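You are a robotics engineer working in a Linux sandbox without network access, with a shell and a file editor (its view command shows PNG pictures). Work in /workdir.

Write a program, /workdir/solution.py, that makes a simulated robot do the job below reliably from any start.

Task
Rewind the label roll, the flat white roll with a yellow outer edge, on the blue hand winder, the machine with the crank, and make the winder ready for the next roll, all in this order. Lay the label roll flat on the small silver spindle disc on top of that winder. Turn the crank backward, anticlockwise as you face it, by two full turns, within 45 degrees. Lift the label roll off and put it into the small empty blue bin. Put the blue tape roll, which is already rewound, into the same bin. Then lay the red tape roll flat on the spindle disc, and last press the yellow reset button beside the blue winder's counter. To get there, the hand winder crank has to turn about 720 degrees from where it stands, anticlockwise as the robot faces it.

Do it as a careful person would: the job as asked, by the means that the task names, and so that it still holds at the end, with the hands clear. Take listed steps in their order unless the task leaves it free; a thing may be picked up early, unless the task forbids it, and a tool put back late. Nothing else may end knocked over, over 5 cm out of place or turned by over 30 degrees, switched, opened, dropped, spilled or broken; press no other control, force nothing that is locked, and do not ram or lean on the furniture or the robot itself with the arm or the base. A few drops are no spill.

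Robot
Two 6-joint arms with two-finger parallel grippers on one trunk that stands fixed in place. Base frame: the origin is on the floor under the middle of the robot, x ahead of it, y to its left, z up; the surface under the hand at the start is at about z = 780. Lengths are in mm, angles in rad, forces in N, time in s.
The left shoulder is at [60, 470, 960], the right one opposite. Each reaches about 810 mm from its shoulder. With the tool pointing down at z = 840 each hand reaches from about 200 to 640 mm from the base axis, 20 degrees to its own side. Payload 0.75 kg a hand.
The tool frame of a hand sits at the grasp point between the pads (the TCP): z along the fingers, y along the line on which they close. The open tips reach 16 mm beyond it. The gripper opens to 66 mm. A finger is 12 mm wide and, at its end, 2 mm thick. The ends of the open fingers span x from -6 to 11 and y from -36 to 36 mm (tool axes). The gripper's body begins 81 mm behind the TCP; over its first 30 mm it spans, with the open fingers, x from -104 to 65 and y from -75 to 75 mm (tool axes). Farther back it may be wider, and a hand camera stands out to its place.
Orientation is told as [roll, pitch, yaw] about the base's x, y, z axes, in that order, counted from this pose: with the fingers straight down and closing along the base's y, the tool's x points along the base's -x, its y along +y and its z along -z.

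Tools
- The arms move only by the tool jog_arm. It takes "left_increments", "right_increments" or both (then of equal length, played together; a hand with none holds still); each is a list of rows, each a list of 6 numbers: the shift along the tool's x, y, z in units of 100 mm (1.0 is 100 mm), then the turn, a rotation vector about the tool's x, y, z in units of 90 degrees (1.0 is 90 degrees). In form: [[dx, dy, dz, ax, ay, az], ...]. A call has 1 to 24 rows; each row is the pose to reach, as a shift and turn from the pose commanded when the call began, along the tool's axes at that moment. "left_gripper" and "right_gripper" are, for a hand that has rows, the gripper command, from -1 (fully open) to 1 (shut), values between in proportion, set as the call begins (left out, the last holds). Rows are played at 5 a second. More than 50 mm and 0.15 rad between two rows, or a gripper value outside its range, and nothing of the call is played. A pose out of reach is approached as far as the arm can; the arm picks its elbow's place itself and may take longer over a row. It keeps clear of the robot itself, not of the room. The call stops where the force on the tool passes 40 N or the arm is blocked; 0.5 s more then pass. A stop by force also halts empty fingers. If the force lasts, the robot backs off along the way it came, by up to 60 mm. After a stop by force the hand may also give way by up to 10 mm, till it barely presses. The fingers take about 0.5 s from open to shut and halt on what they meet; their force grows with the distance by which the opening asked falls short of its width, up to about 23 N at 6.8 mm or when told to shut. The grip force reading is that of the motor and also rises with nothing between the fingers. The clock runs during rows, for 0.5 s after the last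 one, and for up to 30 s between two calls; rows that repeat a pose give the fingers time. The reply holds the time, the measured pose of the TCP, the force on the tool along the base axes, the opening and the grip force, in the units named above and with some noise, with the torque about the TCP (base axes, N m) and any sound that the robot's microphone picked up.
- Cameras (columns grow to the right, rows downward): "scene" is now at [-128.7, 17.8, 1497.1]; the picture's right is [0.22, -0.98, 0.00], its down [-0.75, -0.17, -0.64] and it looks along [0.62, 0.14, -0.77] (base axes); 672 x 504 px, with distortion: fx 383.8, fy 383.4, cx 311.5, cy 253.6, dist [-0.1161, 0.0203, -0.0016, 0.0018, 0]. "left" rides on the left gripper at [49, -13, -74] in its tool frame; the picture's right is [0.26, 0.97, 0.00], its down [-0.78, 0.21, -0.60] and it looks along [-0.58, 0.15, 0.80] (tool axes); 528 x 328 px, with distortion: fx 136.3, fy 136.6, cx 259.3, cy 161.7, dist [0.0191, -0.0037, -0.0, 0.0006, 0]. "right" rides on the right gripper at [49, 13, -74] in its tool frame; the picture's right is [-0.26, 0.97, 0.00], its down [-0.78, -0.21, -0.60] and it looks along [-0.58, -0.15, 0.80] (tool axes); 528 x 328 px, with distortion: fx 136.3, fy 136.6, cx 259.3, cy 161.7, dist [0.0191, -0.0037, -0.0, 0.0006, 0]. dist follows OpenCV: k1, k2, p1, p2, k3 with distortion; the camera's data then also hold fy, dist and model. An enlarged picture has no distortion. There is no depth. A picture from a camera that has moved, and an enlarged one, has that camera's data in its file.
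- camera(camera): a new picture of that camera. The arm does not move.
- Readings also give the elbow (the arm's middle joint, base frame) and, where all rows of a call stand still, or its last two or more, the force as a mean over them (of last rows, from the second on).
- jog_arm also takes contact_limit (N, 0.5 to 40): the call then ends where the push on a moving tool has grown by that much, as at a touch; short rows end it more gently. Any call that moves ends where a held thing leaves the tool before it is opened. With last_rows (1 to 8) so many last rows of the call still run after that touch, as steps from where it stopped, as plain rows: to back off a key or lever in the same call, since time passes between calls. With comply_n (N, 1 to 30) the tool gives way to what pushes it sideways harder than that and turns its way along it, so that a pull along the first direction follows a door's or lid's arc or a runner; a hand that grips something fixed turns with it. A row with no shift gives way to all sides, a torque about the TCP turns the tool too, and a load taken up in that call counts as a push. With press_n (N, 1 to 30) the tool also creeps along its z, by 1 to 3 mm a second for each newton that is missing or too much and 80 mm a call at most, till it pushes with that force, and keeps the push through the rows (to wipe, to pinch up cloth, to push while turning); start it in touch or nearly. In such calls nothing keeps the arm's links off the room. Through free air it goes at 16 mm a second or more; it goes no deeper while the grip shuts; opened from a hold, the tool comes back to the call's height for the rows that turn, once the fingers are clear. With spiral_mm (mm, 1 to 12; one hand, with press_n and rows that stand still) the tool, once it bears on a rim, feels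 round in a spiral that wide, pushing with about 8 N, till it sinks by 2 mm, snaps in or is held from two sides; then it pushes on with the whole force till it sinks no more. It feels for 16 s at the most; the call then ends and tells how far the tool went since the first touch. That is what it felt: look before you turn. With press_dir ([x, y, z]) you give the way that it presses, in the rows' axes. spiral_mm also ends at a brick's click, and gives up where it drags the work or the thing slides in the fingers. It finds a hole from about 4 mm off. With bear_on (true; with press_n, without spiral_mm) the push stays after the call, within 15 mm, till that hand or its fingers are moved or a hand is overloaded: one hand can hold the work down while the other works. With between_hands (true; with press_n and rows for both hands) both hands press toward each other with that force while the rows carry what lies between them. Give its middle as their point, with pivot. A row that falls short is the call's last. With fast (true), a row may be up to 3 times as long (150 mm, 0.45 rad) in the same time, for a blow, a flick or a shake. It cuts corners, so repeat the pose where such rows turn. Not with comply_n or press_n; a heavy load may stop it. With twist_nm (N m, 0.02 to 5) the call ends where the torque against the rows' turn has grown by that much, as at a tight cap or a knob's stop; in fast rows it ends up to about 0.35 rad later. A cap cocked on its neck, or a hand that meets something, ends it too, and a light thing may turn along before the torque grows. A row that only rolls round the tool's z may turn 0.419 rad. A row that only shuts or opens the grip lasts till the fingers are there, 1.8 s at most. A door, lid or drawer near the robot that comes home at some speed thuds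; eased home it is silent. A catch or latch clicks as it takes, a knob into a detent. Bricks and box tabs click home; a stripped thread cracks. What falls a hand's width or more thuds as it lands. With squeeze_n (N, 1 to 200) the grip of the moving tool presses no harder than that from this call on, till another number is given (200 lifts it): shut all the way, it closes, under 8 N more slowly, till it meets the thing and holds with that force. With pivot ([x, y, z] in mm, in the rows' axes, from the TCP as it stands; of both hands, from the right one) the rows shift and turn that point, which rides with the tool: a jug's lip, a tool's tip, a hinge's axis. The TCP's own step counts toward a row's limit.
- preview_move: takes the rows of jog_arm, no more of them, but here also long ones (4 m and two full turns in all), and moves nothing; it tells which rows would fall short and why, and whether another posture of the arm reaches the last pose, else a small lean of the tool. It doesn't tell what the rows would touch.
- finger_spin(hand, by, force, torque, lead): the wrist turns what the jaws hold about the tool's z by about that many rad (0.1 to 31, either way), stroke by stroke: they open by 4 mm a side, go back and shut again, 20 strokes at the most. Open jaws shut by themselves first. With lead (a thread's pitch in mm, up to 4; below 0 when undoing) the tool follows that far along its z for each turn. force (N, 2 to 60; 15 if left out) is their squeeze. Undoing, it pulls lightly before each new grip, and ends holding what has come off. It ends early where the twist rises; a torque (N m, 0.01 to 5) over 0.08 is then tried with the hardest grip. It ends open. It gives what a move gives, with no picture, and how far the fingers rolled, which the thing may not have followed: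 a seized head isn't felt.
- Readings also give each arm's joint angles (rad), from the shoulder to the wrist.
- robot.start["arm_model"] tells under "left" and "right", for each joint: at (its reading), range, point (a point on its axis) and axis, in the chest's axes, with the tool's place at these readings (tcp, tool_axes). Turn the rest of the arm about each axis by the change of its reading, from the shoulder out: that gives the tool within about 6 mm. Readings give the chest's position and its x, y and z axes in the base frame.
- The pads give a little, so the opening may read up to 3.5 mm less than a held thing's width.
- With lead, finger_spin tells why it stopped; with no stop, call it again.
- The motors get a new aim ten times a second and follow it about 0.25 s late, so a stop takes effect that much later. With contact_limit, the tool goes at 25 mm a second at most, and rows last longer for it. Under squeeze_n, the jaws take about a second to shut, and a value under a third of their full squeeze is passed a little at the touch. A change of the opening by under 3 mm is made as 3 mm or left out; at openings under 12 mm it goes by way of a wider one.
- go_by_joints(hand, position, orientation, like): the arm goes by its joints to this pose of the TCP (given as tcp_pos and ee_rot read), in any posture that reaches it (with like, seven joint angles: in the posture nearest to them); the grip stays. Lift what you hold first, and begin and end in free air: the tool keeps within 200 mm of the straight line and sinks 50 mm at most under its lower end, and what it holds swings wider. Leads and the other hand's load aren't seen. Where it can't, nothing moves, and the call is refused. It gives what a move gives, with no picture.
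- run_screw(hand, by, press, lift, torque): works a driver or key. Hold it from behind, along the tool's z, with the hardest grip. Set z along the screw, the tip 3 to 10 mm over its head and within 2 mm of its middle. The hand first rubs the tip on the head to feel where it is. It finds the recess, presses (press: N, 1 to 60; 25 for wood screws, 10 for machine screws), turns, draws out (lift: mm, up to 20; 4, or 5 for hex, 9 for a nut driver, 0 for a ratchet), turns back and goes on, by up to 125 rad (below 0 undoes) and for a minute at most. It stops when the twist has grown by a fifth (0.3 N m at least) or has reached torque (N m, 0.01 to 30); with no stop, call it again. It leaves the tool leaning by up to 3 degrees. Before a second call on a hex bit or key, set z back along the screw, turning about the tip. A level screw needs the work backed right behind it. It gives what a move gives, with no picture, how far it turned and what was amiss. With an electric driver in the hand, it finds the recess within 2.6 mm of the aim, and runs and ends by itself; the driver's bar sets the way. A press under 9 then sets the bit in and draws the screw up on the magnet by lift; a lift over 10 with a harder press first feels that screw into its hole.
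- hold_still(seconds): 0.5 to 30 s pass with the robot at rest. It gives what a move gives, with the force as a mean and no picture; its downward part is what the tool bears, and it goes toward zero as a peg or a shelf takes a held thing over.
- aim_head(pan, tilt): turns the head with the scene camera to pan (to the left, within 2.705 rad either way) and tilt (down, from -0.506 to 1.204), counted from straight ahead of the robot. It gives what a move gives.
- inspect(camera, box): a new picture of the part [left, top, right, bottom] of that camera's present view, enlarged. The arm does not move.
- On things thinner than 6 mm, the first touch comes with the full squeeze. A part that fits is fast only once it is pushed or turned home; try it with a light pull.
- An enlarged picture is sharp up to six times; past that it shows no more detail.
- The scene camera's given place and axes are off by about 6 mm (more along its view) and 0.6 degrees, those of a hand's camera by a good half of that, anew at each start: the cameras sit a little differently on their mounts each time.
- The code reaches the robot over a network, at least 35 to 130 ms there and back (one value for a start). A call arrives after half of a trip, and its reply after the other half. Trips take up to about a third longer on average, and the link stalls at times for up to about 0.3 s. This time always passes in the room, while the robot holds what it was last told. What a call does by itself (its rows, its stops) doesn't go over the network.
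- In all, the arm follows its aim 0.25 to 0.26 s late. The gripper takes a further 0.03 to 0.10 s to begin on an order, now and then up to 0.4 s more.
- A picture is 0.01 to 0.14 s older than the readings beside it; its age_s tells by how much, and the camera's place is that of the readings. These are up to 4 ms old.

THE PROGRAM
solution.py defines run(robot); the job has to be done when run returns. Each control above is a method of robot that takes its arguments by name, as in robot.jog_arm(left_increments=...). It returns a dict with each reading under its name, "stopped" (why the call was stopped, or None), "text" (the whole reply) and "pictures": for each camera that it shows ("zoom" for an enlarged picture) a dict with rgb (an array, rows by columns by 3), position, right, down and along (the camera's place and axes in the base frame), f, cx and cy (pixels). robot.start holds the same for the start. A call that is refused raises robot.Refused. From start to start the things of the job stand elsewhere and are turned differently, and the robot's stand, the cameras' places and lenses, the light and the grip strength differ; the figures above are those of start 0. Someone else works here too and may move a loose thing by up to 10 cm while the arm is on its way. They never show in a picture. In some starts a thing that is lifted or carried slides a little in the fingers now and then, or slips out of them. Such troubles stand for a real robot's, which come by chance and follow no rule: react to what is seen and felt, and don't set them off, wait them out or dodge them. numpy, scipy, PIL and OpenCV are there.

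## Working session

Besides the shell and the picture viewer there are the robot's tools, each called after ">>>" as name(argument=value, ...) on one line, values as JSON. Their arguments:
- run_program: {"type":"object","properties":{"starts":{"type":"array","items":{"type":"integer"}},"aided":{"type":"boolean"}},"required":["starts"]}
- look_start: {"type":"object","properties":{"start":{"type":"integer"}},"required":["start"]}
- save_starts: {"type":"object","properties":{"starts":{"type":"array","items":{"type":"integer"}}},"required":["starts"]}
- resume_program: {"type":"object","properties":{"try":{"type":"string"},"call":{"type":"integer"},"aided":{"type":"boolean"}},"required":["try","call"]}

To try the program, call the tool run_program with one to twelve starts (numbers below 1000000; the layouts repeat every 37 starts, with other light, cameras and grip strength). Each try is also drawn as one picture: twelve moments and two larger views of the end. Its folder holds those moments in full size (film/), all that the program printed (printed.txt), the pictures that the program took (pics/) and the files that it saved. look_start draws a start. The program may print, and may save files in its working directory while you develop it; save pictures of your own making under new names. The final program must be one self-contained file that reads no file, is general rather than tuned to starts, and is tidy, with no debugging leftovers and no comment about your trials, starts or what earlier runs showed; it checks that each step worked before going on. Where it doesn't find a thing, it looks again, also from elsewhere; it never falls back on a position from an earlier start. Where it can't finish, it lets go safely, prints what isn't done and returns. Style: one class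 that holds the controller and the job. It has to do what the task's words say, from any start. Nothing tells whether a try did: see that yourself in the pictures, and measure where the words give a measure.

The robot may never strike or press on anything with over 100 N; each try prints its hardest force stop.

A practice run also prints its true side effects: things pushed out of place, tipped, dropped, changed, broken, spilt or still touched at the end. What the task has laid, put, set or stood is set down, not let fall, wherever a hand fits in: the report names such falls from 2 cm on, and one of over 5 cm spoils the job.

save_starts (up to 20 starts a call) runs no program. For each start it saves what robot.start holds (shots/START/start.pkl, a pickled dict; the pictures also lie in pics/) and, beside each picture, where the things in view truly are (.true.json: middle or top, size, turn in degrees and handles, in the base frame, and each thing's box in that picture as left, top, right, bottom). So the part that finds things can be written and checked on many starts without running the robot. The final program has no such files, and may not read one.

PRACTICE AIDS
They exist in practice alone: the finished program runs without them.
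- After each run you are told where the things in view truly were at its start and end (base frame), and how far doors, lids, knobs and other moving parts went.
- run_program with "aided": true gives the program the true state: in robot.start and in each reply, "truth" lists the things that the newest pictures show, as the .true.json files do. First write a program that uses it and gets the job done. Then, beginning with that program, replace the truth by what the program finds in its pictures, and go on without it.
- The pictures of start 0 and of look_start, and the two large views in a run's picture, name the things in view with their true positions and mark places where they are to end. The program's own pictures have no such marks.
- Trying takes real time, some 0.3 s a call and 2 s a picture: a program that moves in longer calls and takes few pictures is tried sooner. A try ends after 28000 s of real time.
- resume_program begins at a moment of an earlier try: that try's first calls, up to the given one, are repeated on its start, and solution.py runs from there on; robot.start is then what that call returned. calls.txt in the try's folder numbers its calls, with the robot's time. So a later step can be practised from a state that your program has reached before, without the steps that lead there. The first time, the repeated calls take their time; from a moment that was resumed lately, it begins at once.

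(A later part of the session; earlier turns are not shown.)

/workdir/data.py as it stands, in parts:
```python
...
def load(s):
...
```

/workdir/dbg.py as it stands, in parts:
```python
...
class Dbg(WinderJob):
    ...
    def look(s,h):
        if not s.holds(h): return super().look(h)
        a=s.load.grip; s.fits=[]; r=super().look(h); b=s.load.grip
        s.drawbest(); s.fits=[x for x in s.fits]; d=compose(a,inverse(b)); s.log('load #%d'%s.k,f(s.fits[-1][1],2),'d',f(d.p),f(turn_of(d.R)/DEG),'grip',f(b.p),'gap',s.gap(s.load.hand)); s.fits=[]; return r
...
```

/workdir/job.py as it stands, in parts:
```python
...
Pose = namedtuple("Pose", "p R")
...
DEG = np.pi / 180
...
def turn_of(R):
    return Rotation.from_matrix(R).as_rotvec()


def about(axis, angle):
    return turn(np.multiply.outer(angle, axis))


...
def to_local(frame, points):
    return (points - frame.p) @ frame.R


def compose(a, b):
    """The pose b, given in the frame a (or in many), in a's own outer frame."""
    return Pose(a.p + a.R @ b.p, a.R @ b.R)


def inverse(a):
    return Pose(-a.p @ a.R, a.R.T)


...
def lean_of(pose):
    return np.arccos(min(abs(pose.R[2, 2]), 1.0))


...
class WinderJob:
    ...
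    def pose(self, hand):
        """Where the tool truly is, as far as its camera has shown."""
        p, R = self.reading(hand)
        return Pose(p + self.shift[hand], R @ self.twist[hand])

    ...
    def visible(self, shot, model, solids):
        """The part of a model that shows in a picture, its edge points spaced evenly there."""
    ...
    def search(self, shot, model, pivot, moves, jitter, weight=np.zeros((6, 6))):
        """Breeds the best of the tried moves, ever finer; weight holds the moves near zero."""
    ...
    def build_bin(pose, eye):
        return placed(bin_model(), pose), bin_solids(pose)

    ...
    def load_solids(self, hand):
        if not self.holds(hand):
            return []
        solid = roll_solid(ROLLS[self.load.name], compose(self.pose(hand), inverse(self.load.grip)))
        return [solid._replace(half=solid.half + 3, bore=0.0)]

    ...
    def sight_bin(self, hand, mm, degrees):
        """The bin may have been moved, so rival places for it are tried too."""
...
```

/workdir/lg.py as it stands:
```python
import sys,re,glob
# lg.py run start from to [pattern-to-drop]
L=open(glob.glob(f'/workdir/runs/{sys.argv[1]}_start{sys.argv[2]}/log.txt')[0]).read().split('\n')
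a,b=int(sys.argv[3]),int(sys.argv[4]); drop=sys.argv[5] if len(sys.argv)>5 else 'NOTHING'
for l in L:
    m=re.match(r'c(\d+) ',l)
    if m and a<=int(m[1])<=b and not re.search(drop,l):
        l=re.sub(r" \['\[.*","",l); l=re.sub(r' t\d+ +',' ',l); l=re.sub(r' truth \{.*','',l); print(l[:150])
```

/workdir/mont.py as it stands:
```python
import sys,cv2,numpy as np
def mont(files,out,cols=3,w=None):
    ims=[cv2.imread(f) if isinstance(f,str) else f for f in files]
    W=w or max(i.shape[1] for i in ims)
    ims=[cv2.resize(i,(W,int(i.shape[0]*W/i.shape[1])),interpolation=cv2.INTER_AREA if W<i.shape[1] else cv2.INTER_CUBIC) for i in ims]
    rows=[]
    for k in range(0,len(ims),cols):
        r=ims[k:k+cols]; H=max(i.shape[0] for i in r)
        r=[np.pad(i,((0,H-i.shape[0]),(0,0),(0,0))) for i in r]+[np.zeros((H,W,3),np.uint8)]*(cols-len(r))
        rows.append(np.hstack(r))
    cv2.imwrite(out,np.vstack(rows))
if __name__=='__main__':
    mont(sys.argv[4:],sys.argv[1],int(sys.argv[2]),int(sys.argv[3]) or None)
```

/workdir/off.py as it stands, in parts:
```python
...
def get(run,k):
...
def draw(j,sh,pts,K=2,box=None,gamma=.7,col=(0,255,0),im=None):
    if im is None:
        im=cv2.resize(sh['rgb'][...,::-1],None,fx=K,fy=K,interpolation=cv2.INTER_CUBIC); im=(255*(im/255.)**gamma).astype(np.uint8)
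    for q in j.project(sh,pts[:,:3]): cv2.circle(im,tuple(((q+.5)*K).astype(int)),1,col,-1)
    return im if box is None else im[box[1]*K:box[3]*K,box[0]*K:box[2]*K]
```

```bash
cd /workdir; grep -h "REPLY.*stopped\|REPLY.*heard" runs/012_*/log.txt | cut -c1-120 | head -20; echo; python3 lg.py 012 27 25 60 'find_bin|destin|find_roll.*(blue|red)' | cut -c1-140
```

```text
c97 t162   REPLY jog_arm stopped in row 12 (left hand): the force on the tool passed its limit at 40 N (the readings are
c344 t515   REPLY jog_arm stopped in row 3 (left hand): the force on the tool passed its limit at 40 N (the readings are
c90 t140   REPLY jog_arm stopped in row 20 (left hand): the force on the tool passed its limit at 40 N (the readings are
c396 t633   REPLY jog_arm stopped in row 1 (left hand): the force on the tool passed its limit at 40 N (the readings are
c84 t130   REPLY jog_arm stopped in row 14 (left hand): the force on the tool passed its limit at 40 N (the readings are
c122 t203   REPLY jog_arm stopped in row 24 (left hand): the force on the tool passed its limit at 40 N (the readings ar
c136 t229   REPLY jog_arm stopped in row 15 (left hand): the force on the tool passed its limit at 40 N (the readings ar
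c227 t352    REPLY jog_arm stopped in row 6 (right hand): the held thing left the tool; the commanded pose is now the me
c649 t876    REPLY jog_arm stopped in row 5 (left hand): the force on the tool passed its limit at 40 N (the readings ar
c303 t439    REPLY jog_arm stopped in row 5 (right hand): the held thing left the tool; the commanded pose is now the me
c387 t552   REPLY jog_arm stopped in row 1 (left hand): the force on the tool passed its limit at 40 N (the readings are

c25 move l [366 56 840] err [0.8 0.1 -2.0] 0.2d n 1 F [12 -12 -8]
c26 find_roll #10 label roll [330 61 795][2 -1 -100] 0.79
c26 corr l [1.1 1.1 -1.3] [0.6 0.1 0.0] shift [8.6 -18.1 1.3] tw [-2.0 2.3 3.1]
c27 move l [366 56 840] err [0.3 0.3 -1.9] 0.2d n 1 F [14 -11 -7]
c28 move l [366 56 809] err [-1.7 -0.6 1.4] 0.3d n 1 F [4 -2 5]
c29 gap l 0 -> 16.7
c30 move l [366 56 859] err [-0.1 0.2 -1.5] 0.6d n 1 F [-2 0 -10]
c31 load #11 [0.76 0.73] d [0.2 -2.7 0.5] [-0.4 -0.9 0.0] grip [-0.0 38.9 13.8] gap 16.7
c31 put 
c33 travel l [702 373 1021] err [-1.1 0.2 -3.8] tilt 37 q [-0.18 0.59 0.99 0.24 0.92 -0.48] r559 trim [0 -5 3 -8 2 7]
c34 load #12 [0.79 0.83] d [-2.2 1.8 0.1] [-0.1 -0.6 -0.0] grip [2.4 37.1 13.7] gap 15.0
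c34 corr l [-3.8 -6.2 8.1] [3.6 -2.8 1.6] shift [4.7 -24.3 9.4] tw [-5.2 -1.1 3.8]
c34 sight_well #12 [0.39 0.50 0.25]
c35 move l [705 372 1009] err [-1.1 0.9 -1.7] 0.5d n 1 F [-27 3 -7]
c36 move l [705 372 1009] err [0.9 -0.2 -0.8] 0.6d n 1 F [-28 5 -7]
c37 load #13 [0.81 0.82] d [-0.6 -0.3 0.4] [-0.1 0.1 -0.0] grip [3.0 37.3 13.4] gap 15.0
c37 corr l [-0.7 2.1 1.7] [0.0 -0.4 0.2] shift [4.1 -22.2 11.0] tw [-5.3 -1.6 3.6]
c37 sight_well #13 [0.53 0.57 0.50]
c38 move l [705 372 1008] err [-0.7 -0.3 -0.4] 0.1d n 1 F [-14 3 -1]
c39 move l [705 372 980] err [-0.3 -0.4 -0.7] 0.4d n 1 F [5 0 6]
c40 move l [705 372 976] err [0.6 -0.8 -0.4] 0.6d n 1 F [24 -3 6]
c41 move l [705 372 972] err [1.5 -0.4 3.1] 0.7d n 1 F [25 -4 10]
c42 move l [705 372 968] err [1.4 1.6 2.8] 0.8d n 1 F [7 -0 8]
c43 move l [705 372 964] err [1.4 2.1 5.2] 1.0d n 1 F [21 -2 13]
c44 move l [705 372 960] err [1.5 2.2 8.9] 1.0d n 1 F [15 -1 13]
c45 push #13 got 11.1 of 35
c46 gap l 29 -> 29.1
c47 move l [707 374 989] err [-1.0 -1.9 -4.5] 0.7d n 1 F [13 -2 -5]
c48 move l [706 372 1020] err [-0.5 -2.4 -4.5] 0.6d n 1 F [-9 1 -9]
c48 bring label roll disc
c49 travel l [320 500 1000] err [-0.8 0.4 8.1] tilt 15 q [0.31 -0.47 2.26 -0.15 1.11 0.20] r311 trim [-0 5 2 2 -1 -0]
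c51 find_roll #14 label roll [747 355 944][-11 8 0] 0.89
c51 pick label roll
c52 gap l 39 -> 39.1
c53 travel l [736 391 1012] err [0.0 -0.9 -1.9] tilt 35 q [-0.10 0.84 0.57 0.07 1.12 -0.55] r596 trim [1 -4 6 0 -5 -0]
c54 find_roll #15 label roll [792 310 947][-3 -2 0] 0.29
c54 pick #15 EXC Retry('the label roll is not where it was')
c54 bring #15 EXC Retry('the label roll is not where it was')
c54 withdraw 
c54 bring label roll disc
c55 travel l [320 500 1000] err [1.3 0.7 4.1] tilt 15 q [0.31 -0.45 2.26 -0.15 1.10 0.21] r311 trim [1 3 6 -1 -1 1]
c57 find_roll #16 label roll [750 359 945][-7 5 -0] 0.64
c57 pick label roll
c58 gap l 39 -> 39.1
c59 travel l [745 396 1014] err [-0.4 -0.4 -3.2] tilt 40 q [-0.07 0.79 0.69 -0.02 0.96 -0.31] r587 trim [0 -1 -2 0 -0 -2]
c60 find_roll #17 label roll [784 307 951][3 0 -0] 0.29
c60 pick #17 EXC Retry('the label roll is not where it was')
c60 bring #17 EXC Retry('the label roll is not where it was')
c60 withdraw 
c60 bring label roll disc
```

```bash
cd /workdir; for s in 24 25 29; do grep -B4 -A1 "REPLY.*stopped" runs/012_start$s/log.txt | cut -c1-125 | sed 's/  */ /g' | head -22; echo ==; done
```

```text
c94 t157 corr l [-5.8 -8.3 -4.1] [0.6 -2.4 1.2] shift [-35.7 -21.2 1.8] tw [-1.5 -0.5 -0.0]
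c94 t157 sight_crank #21 310 truth -318.5 [0.77 0.65 0.70 0.71 0.75 0.73 0.74]
c95 t161 move l [482 240 902] err [-0.2 1.0 -1.6] 0.4d n 1 F [14 -14 -4]
c96 t162 gap l 0 -> 15.1
c97 t162 REPLY jog_arm stopped in row 12 (left hand): the force on the tool passed its limit at 40 N (the readings are from
c97 t165 wind #21 EXC Retry('stopped in row 12 (left hand): the force on the tool passed its limit at 40 N (the readings ar
--
c342 t514 pick #61 EXC Retry('the left hand does not get where it should') ['[0.86 0.79]', '[0.86 0.84]', '[0.26 0.05]']
c342 t514 bring #61 EXC Retry('the left hand does not get where it should') ['[0.86 0.79]', '[0.86 0.84]', '[0.26 0.05]']
c342 t514 withdraw 
c343 t515 gap l 36 -> 35.3
c344 t515 REPLY jog_arm stopped in row 3 (left hand): the force on the tool passed its limit at 40 N (the readings are from
c344 t516 withdraw #61 EXC Retry('stopped in row 3 (left hand): the force on the tool passed its limit at 40 N (the reading
==
c87 t135 corr l [-2.8 1.1 0.5] [-0.2 0.2 0.1] shift [5.2 0.4 4.2] tw [-2.3 -3.1 -1.8]
c87 t135 sight_crank #20 222 truth -225.8 [0.81 0.79 0.71 0.80 0.78 0.82 0.80]
c88 t139 move l [503 303 826] err [-1.1 1.1 -1.2] 0.6d n 1 F [-13 9 4]
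c89 t140 gap l 0 -> 18.7
c90 t140 REPLY jog_arm stopped in row 20 (left hand): the force on the tool passed its limit at 40 N (the readings are from
c90 t144 wind #20 EXC Retry('stopped in row 20 (left hand): the force on the tool passed its limit at 40 N (the readings ar
==
c81 t125 corr l [-2.3 2.4 2.4] [0.1 0.8 -0.5] shift [6.7 -5.0 4.2] tw [-1.7 -3.7 1.7]
c81 t125 sight_crank #20 215 truth -216.2 [0.73 0.81 0.67 0.78 0.79 0.79 0.81]
c82 t128 move l [507 311 822] err [-0.0 -0.1 -0.0] 0.6d n 1 F [3 -4 5]
c83 t130 gap l 0 -> 17.6
c84 t130 REPLY jog_arm stopped in row 14 (left hand): the force on the tool passed its limit at 40 N (the readings are from
c84 t133 wind #20 EXC Retry('stopped in row 14 (left hand): the force on the tool passed its limit at 40 N (the readings ar
--
c119 t198 corr l [1.5 -1.4 -2.6] [-0.1 -0.5 -0.6] shift [9.0 -5.9 3.2] tw [-1.8 -3.9 1.5]
c119 t198 sight_crank #27 492 truth -491.0 [0.77 0.73 0.67 0.77 0.73 0.77 0.75]
c120 t202 move l [506 383 830] err [0.7 -0.5 -0.4] 0.3d n 1 F [-10 4 5]
c121 t203 gap l 0 -> 18.6
c122 t203 REPLY jog_arm stopped in row 24 (left hand): the force on the tool passed its limit at 40 N (the readings are fro
c122 t208 wind #27 EXC Retry('stopped in row 24 (left hand): the force on the tool passed its limit at 40 N (the readings a
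--
c133 t225 corr l [0.8 -0.8 0.2] [0.1 0.2 0.1] shift [7.6 -6.5 5.0] tw [-1.7 -3.3 1.6]
c133 t225 sight_crank #31 569 truth -568.8 [0.81 0.74 0.69 0.78 0.76 0.79 0.80]
c134 t228 move l [507 316 818] err [-0.3 -0.4 1.0] 0.2d n 1 F [4 -4 5]
c135 t229 gap l 0 -> 18.8
c136 t229 REPLY jog_arm stopped in row 15 (left hand): the force on the tool passed its limit at 40 N (the readings are fro
c136 t232 wind #31 EXC Retry('stopped in row 15 (left hand): the force on the tool passed its limit at 40 N (the readings a
--
c224 t350 gap r 0 -> 14.6
==
```

```bash
cd /workdir; python3 lg.py 012 26 146 175 'find_bin|find_roll|gap|load' | cut -c1-135; echo; python3 lg.py 012 16 143 157 'find_bin|find_roll|gap|load|move' | cut -c1-135
```

```text
c147 move l [712 387 1026] err [1.4 0.4 -5.2] 0.5d n 1 F [0 -0 -9]
c148 put 
c150 travel l [392 -137 897] err [-0.6 1.8 -2.4] tilt 41 q [-1.12 0.93 0.79 0.08 0.76 -0.11] r579 trim [-1 1 -8 -3 3 1]
c151 corr l [-1.2 -3.0 -2.1] [1.3 5.2 1.2] shift [20.0 13.5 4.7] tw [3.5 0.4 -4.7]
c151 sight_well #31 [0.65 0.64 0.64 0.61 0.59 0.20]
c152 move l [390 -134 886] err [-0.9 -0.5 -1.2] 0.3d n 1 F [-13 28 -1]
c153 move l [390 -134 886] err [-0.1 -0.8 -1.4] 0.6d n 1 F [12 -27 -0]
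c154 sight_well #32 EXC Retry('the left camera does not show what it should')
c154 put #32 EXC Retry('the left camera does not show what it should')
c154 bring #32 EXC Retry('the left camera does not show what it should')
c154 withdraw 
c154 bring label roll bin
c156 travel l [433 456 881] err [1.1 0.8 4.6] tilt 28 q [-0.10 -0.06 2.40 0.16 0.30 -0.08] r274 trim [-2 1 2 4 -6 -8]
c157 destinations #33 bin[377 -155]0+20/0 bin[360 -155]0+8/0 bench[539 57]18+0/2 bench[500 227]18+0/2287 bench[480 277]18+0/5089 bench[
c157 put 
c159 travel l [390 -135 898] err [-1.2 1.1 -5.4] tilt 33 q [-1.13 0.97 0.68 0.12 0.91 -0.07] r588 trim [-1 2 -9 3 1 -6]
c160 corr l [-5.5 -6.5 0.6] [1.3 -1.7 1.4] shift [14.5 7.0 5.3] tw [1.0 0.8 -4.7]
c160 sight_well #34 [0.59 0.59 0.60 0.58 0.54 0.56]
c160 put #34 EXC Retry('the left arm is too short for this way')
c160 bring #34 EXC Retry('the left arm is too short for this way')
c160 withdraw 
c160 bring label roll bin
c162 travel l [428 457 882] err [2.9 0.5 3.9] tilt 9 q [-0.06 0.07 2.14 0.00 0.76 0.11] r343 trim [-2 4 -4 3 -2 -6]
c163 destinations #35 bin[376 -155]0+20/0 bin[359 -155]0+7/0 bench[539 57]17+0/2 bench[500 227]17+0/2287 bench[480 277]18+0/5089 bench[
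c163 put 
c164 travel l [482 260 855] err [-0.6 -1.9 -1.1] tilt 9 q [-0.55 0.45 1.67 0.17 0.92 -0.93] r449 trim [-0 4 -5 3 1 -3]
c166 move l [483 262 824] err [1.1 -0.7 -0.5] 0.1d n 1 F [-14 8 1]
c167 move l [483 262 824] err [0.4 -0.6 -1.5] 0.3d n 1 F [13 -8 -6]
c168 move l [483 262 820] err [0.4 0.8 -0.2] 0.3d n 1 F [2 -2 4]
c169 move l [483 262 816] err [1.0 0.3 -0.3] 0.3d n 1 F [3 -1 5]
c170 move l [483 262 812] err [0.7 -0.8 0.5] 0.3d n 1 F [3 -1 5]
c171 move l [483 262 808] err [0.3 -0.7 2.2] 0.4d n 1 F [2 -1 11]
c172 move l [483 262 804] err [0.4 -0.7 6.1] 0.4d n 1 F [-8 3 13]
c173 move l [483 262 800] err [1.0 -1.1 9.8] 0.6d n 1 F [-10 5 20]
c174 push #36 got 14.2 of 43

c144 corr l [-1.0 -1.1 -1.0] [0.4 -0.5 -0.0] shift [-4.9 6.2 -1.1] tw [-0.5 1.6 3.6]
c150 put 
c152 travel l [406 -103 902] err [-0.5 0.2 -1.0] tilt 32 q [-1.05 0.88 0.82 0.10 0.86 -0.29] r576 trim [-1 -3 -4 1 1 -2]
c153 corr l [2.4 15.1 -1.6] [-3.2 -2.4 -0.3] shift [-2.5 21.3 -2.7] tw [0.1 -2.4 3.8]
c153 sight_well #31 [0.61 0.63 0.64 0.59 0.51 0.56]
c156 corr l [0.4 0.9 1.8] [-0.7 0.5 0.1] shift [-2.1 22.2 -1.0] tw [0.7 -2.5 3.3]
c156 sight_well #32 [0.59 0.59 0.58 0.27 0.47 0.28]
c156 put #32 EXC Retry('the left arm is too short for this way')
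c156 bring #32 EXC Retry('the left arm is too short for this way')
c156 withdraw 
c156 bring label roll bin
c157 travel l [424 382 886] err [3.2 -1.0 4.8] tilt 32 q [-0.38 0.01 2.27 0.43 0.41 -0.70] r310 trim [1 6 -12 -4 3 9]
```

```bash
cd /workdir; cat > bins.py <<'E'
import pickle,glob,sys,numpy as np
# true bin place over time, by picture
for d in sorted(glob.glob(f'runs/{sys.argv[1]}_start*'),key=lambda d:int(d.split('start')[1])):
    last=None;o=''
    for f in sorted(glob.glob(d+'/raw/*.pkl')):
        raw,st,tr=pickle.load(open(f,'rb'))
        for t in tr or []:
            if t['name']=='wound bin':
                c=np.array(t['centre'][:2]+[t['yaw']])
                if last is not None and np.abs((c-last+180)%360-180).max()>1.5: o+=f" #{raw['k']}{raw['cam'][0]}{((c-last+180)%360-180).astype(int)}"
                last=c
    print(d.split('/')[1],o)
E
python3 bins.py 012
```

```text
012_start4 
012_start9  #39r[ 14 -27   0]
012_start16 
012_start24 
012_start25  #36s[ 0 -2  0]
012_start26 
012_start27  #56s[  0 -20  -2]
012_start29  #44s[ 0 -3  1]
012_start30  #49s[-3  0  0]
012_start31  #38s[9 0 0] #44s[-10  -3  -1]
012_start34 
012_start36  #44s[ 0 -3  1] #48r[-1 -2  1]
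```

```bash
cd /workdir; grep -n "#5[3-6] " runs/012_start27/log.txt | head -1; a=$(grep "load #54" runs/012_start27/log.txt | head -1| awk '{print substr($1,2)}'); python3 lg.py 012 27 $((a-2)) $((a+28)) 'find_bin|destin' | cut -c1-125; python3 - <<'E'
import cv2,numpy as np,glob,re
ims=[]
for s in (4,24,27,29,31,36):
    L=[l for l in open(f'runs/012_start{s}/log.txt') if 'find_bin' in l]
    k=int(re.search(r'#(\d+)',L[-1])[1]); im=cv2.imread(f'runs/012_start{s}/ov/{k:03d}.jpg')
    ims.append(cv2.resize(im[420:900,640:1280],None,fx=.7,fy=.7,interpolation=cv2.INTER_AREA))
cv2.imwrite('v/a.png',np.vstack([np.hstack(ims[:3]),np.hstack(ims[3:])]))
E
```

```text
314:c253 t443    load #53 [0.88 0.86] d [4.0 -2.8 0.2] [-0.5 -0.4 -0.0] grip [-3.9 38.9 13.9] gap 14.5
c253 load #53 [0.88 0.86] d [4.0 -2.8 0.2] [-0.5 -0.4 -0.0] grip [-3.9 38.9 13.9] gap 14.5
c253 put 
c254 travel r [424 -136 897] err [2.1 0.2 4.0] tilt 12 q [0.82 0.44 1.51 -0.14 1.02 0.89] r481 trim [1 -8 5 1 -0 2]
c255 load #54 [0.90 0.80] d [2.7 0.7 -1.0] [-0.1 -4.8 0.0] grip [-5.3 38.2 15.4] gap 13.6
c255 corr r [2.5 12.0 2.6] [-3.7 0.5 1.6] shift [14.0 -1.5 3.6] tw [5.2 0.6 -2.7]
c255 sight_well #54 [0.72 0.70 0.72 0.73 0.40 0.65]
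c257 move r [423 -137 885] err [0.0 0.9 2.1] 0.4d n 2 F [3 5 8]
c258 move r [423 -137 885] err [0.2 -0.2 1.0] 0.2d n 1 F [2 2 7]
c259 load #55 [0.91 0.82] d [0.1 -0.0 0.8] [-0.6 -0.3 0.0] grip [-5.4 38.0 15.0] gap 13.4
c259 corr r [0.1 -0.4 2.5] [-0.1 0.1 -0.4] shift [14.1 -1.9 6.1] tw [5.4 0.6 -2.3]
c259 sight_well #55 [0.67 0.67 0.67 0.56 0.31 0.37]
c260 move r [423 -137 885] err [-0.1 -0.5 1.3] 0.3d n 1 F [2 4 11]
c262 move r [423 -137 838] err [-0.5 1.8 1.6] 0.7d n 2 F [2 6 14]
c263 move r [423 -137 834] err [-1.6 -3.0 -8.6] 0.8d n 1 F [1 1 5]
c264 move r [423 -137 830] err [-1.1 -2.6 -5.4] 0.6d n 1 F [-1 -3 -5]
c265 move r [423 -137 826] err [0.4 -0.6 -0.5] 0.1d n 1 F [2 -0 -3]
c266 move r [423 -137 822] err [0.9 1.0 -0.4] 0.4d n 1 F [-6 -5 12]
c267 move r [423 -137 818] err [-0.2 0.5 -0.6] 0.3d n 1 F [5 4 13]
c268 move r [423 -137 814] err [0.2 0.0 1.1] 0.3d n 1 F [-7 -5 14]
c269 move r [423 -137 810] err [1.0 0.4 3.3] 0.5d n 1 F [4 5 17]
c270 move r [423 -137 806] err [1.2 0.4 6.9] 0.7d n 1 F [-2 -2 23]
c271 move r [423 -137 802] err [2.2 0.8 10.8] 0.9d n 1 F [-13 -12 23]
c272 push #55 got 25.2 of 50
c273 gap r 28 -> 28.6
c274 move r [426 -136 833] err [-3.0 -2.6 -8.8] 1.1d n 1 F [1 -1 -9]
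c275 move r [423 -138 859] err [-1.0 -1.5 -5.8] 0.4d n 1 F [-0 0 -10]
c275 bring label roll bin
c276 travel r [320 -500 1000] err [-2.2 0.2 4.9] tilt 15 q [-0.21 -0.55 2.31 0.14 1.10 -0.12] r297 trim [-2 12 -1 3 2 -1]
c278 find_roll #56 label roll [430 -188 799][-1 -2 -0] 0.86
c278 find_roll #56 blue tape roll [566 -20 790][-1 -1 -0] 0.73
c278 find_roll #56 red tape roll [673 -163 791][-1 -1 0] 0.88
c278 bring blue tape roll bin
c278 pick blue tape roll
c279 gap r 36 -> 35.5
c280 travel r [566 -49 865] err [-1.6 -2.1 -1.8] tilt 31 q [0.81 0.89 0.94 -0.42 0.91 1.01] r565 trim [1 4 -10 -2 4 1]
c281 find_roll #57 blue tape roll [564 -11 791][-3 2 0] 0.76
c281 corr r [-0.9 -11.6 -3.2] [2.0 -2.8 0.1] shift [13.2 -13.5 2.8] tw [3.6 -2.2 -1.5]
c282 move r [566 -49 832] err [0.5 0.7 -1.8] 0.3d n 1 F [-19 -21 1]
```

View /workdir/v/a.png

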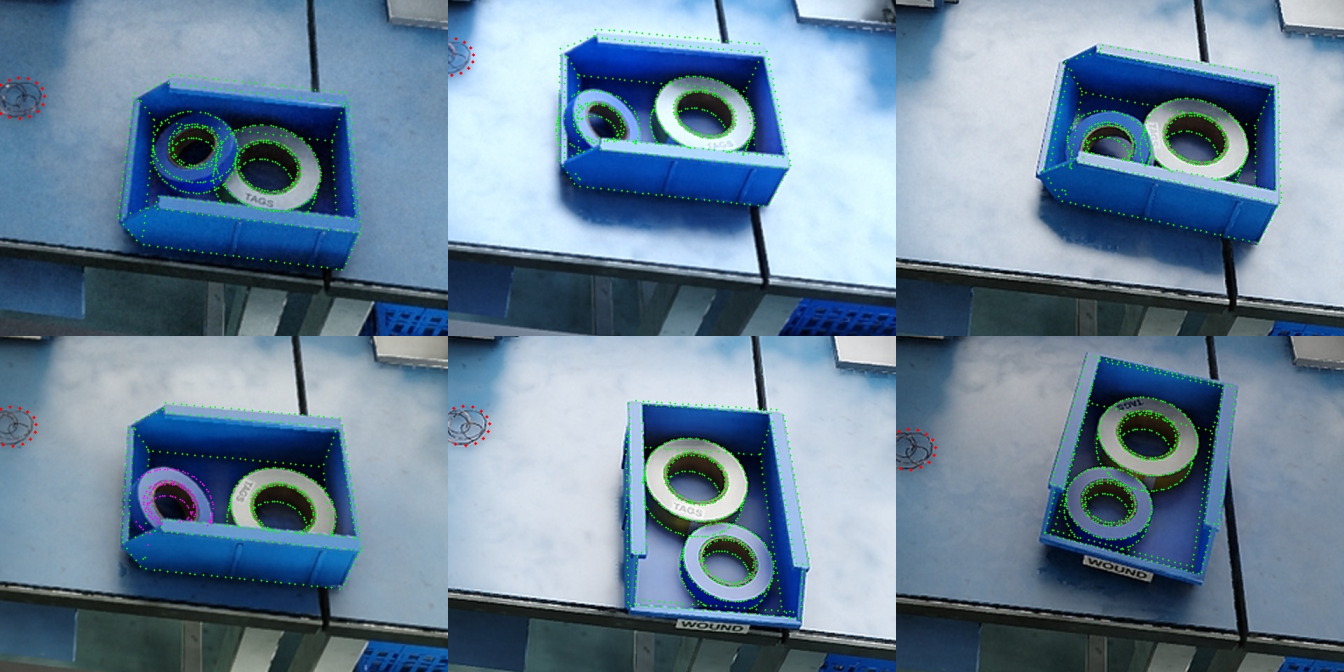

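```bash
cd /workdir; cat > t7.py <<'E'
from off import *
import sys,re
def cases(run):
    for d in sorted(glob.glob(f'runs/{run}_start*'),key=lambda d:int(d.split('start')[1])):
        b=0;first=1
        for l in open(d+'/log.txt'):
            if re.search(r' bring \w+ .* bin',l): b=1
            if re.search(r' bring .* disc| wind |press_reset',l): b=0
            if ' put ' in l: first=1
            if b and 'sight_well' in l: yield '/workdir/'+d,int(re.search(r'#(\d+)',l)[1]),first; first=0
def one(a):
    d,k,first=a; j,sh,tr=get(d,k); h=sh['cam']; j.look(h); j.look=lambda h:sh
    B=[t for t in tr if t['name']=='wound bin']; 
    if not B: return f'{d[-7:]} {k} no truth'
    B=B[0]; Bp=Pose(np.array(B['centre'][:2]+[780.]),about(Z,(B['yaw']-90)*DEG))
    bel=lambda:compose(j.pose(h),inverse(j.load.grip)).p
    R=min([t for t in tr if 'roll' in t['name'] and 'centre' in t],key=lambda t:np.linalg.norm(t['centre']-bel()))
    true=to_local(Bp,np.array(R['centre'])); e0=to_local(j.bin,bel())-true
    try: j.sight_bin(h,*((11.,3.) if first else (4.,1.5))); e1=(to_local(j.bin,bel())-true).round()
    except Retry: e1='R'
    return f"{d.split('start')[1]}:{k} {h[0]} {j.load.name[0]} tilt{lean_of(j.pose(h))/DEG:.0f} yaw{(turn_of(j.bin.R@Bp.R.T)[2])/DEG:.0f} true{true.round()} before{e0.round()} after{e1}"
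if __name__=='__main__':
    from multiprocessing import Pool
    for o in Pool(2).map(one,list(cases(sys.argv[1]))): print(o)
E
OMP_NUM_THREADS=1 python3 t7.py 012 | sed 's/\.//g; s/  */ /g'
```

```text
4:31 l l tilt33 yaw-1 true[-25 -7 99] before[-17 -1 5] after[-13 1 4]
4:32 l l tilt35 yaw-1 true[-28 -9 87] before[-16 -0 3] after[-17 2 2]
4:37 l b tilt18 yaw-1 true[ 56 -19 101] before[-10 3 5] after[-2 1 -1]
4:38 l b tilt15 yaw-1 true[ 45 -17 91] before[-1 1 -1] after[-2 -1 -0]
9:42 r l tilt15 yaw-1 true[-20 -27 103] before[-24 21 0] after[-4 5 5]
9:43 r l tilt15 yaw-1 true[-42 -13 90] before[-2 4 4] after[-1 2 4]
9:48 r b tilt27 yaw-2 true[ 28 -10 117] before[13 -8 -6] after[-2 2 2]
9:49 r b tilt21 yaw-2 true[ 45 -19 89] before[-3 2 1] after[-1 2 2]
16:31 l l tilt32 yaw-0 true[-44 -2 100] before[ 1 10 3] after[-4 1 1]
16:32 l l tilt31 yaw-0 true[-43 12 89] before[ 0 -3 2] after[ 1 -2 3]
16:34 l l tilt22 yaw-0 true[-44 -2 100] before[-0 -5 4] after[-2 -1 1]
16:35 l l tilt27 yaw-0 true[-42 -6 96] before[-3 -2 1] after[-0 -2 -0]
16:40 l b tilt25 yaw-0 true[ 47 -18 108] before[ 0 1 -3] after[-5 3 -3]
16:41 l b tilt26 yaw-0 true[ 51 -18 95] before[-4 3 -2] after[-4 2 -3]
24:40 r l tilt14 yaw0 true[-39 -15 109] before[-2 6 -3] after[16 3 7]
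24:41 r l tilt12 yaw0 true[-46 -10 89] before[2 2 2] after[2 2 1]
24:46 r b tilt19 yaw0 true[ 47 10 103] before[-1 7 -1] after[-4 -2 2]
24:47 r b tilt20 yaw0 true[44 14 87] before[1 3 1] after[-8 -5 -9]
25:34 l l tilt37 yaw0 true[-37 4 99] before[-7 2 2] after[ 2 -3 2]
25:35 l l tilt37 yaw0 true[-45 10 89] before[ 1 -2 1] after[ 4 -3 2]
25:40 r b tilt25 yaw0 true[ 42 18 102] before[-3 0 0] after[-2 1 2]
25:41 r b tilt23 yaw0 true[42 14 86] before[-2 1 2] after[-2 1 1]
26:31 l l tilt37 yaw-0 true[-56 13 99] before[10 -7 4] after[ 6 -6 5]
26:32 l l tilt33 yaw-0 true[-51 16 87] before[ 7 -7 6] afterR
26:34 l l tilt33 yaw0 true[-57 13 100] before[ 7 -7 4] afterR
26:41 l l tilt41 yaw-0 true[-48 8 106] before[ 4 1 -7] after[12 -6 3]
26:42 l l tilt42 yaw-0 true[-49 14 91] before[ 4 -5 2] after[ 2 -3 1]
26:47 r b tilt20 yaw-0 true[ 44 21 102] before[ 1 -5 2] after[-16 -5 3]
26:48 r b tilt23 yaw-0 true[46 20 85] before[-3 -5 4] after[ 6 -3 5]
27:54 r l tilt12 yaw-0 true[-43 -18 105] before[1 4 1] after[12 2 6]
27:55 r l tilt7 yaw-0 true[-56 -11 87] before[12 2 5] after[11 2 7]
27:60 r b tilt24 yaw0 true[ 42 18 101] before[ 6 -4 2] after[ 5 -4 4]
27:61 r b tilt25 yaw0 true[39 20 90] before[ 8 -4 2] after[ 8 -4 2]
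29:42 l l tilt39 yaw0 true[-45 12 108] before[ 0 -2 1] after[ 2 -2 2]
29:43 l l tilt38 yaw0 true[-47 9 93] before[ 4 -1 1] after[ 3 -1 3]
29:52 r b tilt19 yaw-1 true[ 47 19 104] before[-1 -2 -0] after[-11 -7 14]
29:53 r b tilt18 yaw-1 true[58 22 78] before[-12 -6 14] after[-8 -5 14]
30:36 r l tilt16 yaw0 true[-39 -8 105] before[-5 -2 1] after[-2 0 1]
30:37 r l tilt16 yaw0 true[-43 -9 94] before[-2 1 1] after[-1 1 1]
30:47 r b tilt18 yaw1 true[ 41 16 108] before[-3 -0 -4] after[-5 5 -3]
30:48 r b tilt20 yaw1 true[45 12 93] before[-5 4 -3] after[-6 6 -5]
31:36 r l tilt3 yaw-1 true[-43 14 105] before[ 0 -6 -1] after[ 4 1 -0]
31:37 r l tilt3 yaw-1 true[-48 7 89] before[ 4 2 -0] after[ 3 3 -2]
31:42 r b tilt25 yaw0 true[ 48 15 106] before[-1 1 1] after[-4 -5 -0]
31:43 r b tilt26 yaw0 true[51 21 91] before[-5 -4 -1] after[-3 -6 -0]
34:33 l l tilt29 yaw-0 true[-34 -1 110] before[-13 7 -4] after[-6 -6 4]
34:34 l l tilt32 yaw-0 true[-35 13 89] before[-8 -3 5] after[-7 -4 5]
34:39 l b tilt19 yaw-0 true[ 51 -13 108] before[-5 -1 -3] after[-4 -3 -3]
34:40 l b tilt17 yaw-0 true[ 49 -22 93] before[-4 5 -1] after[-3 4 0]
36:48 r l tilt7 yaw-1 true[-50 11 104] before[ 8 -1 2] after[ 8 4 -5]
36:49 r l tilt3 yaw-1 true[-54 3 96] before[ 8 6 -6] after[ 2 5 -3]
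36:54 l b tilt26 yaw0 true[ 38 -18 106] before[ 4 3 -2] after[0 3 2]
36:55 l b tilt24 yaw0 true[ 45 -20 90] before[0 3 2] after[-2 3 1]
```

```bash
cd /workdir; cat > t6.py <<'E'
from off import *
ims=[]
for s,k in ((27,54),(29,52),(24,40),(26,47)):
    j,sh,tr=get(f'012_start{s}',k); h=sh['cam']; j.look(h); j.look=lambda h:sh
    im=cv2.resize(sh['rgb'][...,::-1],None,fx=2,fy=2,interpolation=cv2.INTER_CUBIC); im=(255*(im/255.)**.7).astype(np.uint8)
    seen=[]; j.correct=lambda h,a,b:seen.append(a); j.sight_bin(h,11.,3.)
    m,so=j.build_bin(seen[0],None); m=j.visible(sh,m,so+j.load_solids(h)); draw(j,sh,m.edges,im=im)
    ims.append(im[:400,150:900])
cv2.imwrite('v/a.png',np.vstack([np.hstack(ims[:2]),np.hstack(ims[2:])]))
E
python3 t6.py
```

```text
(no output)
```

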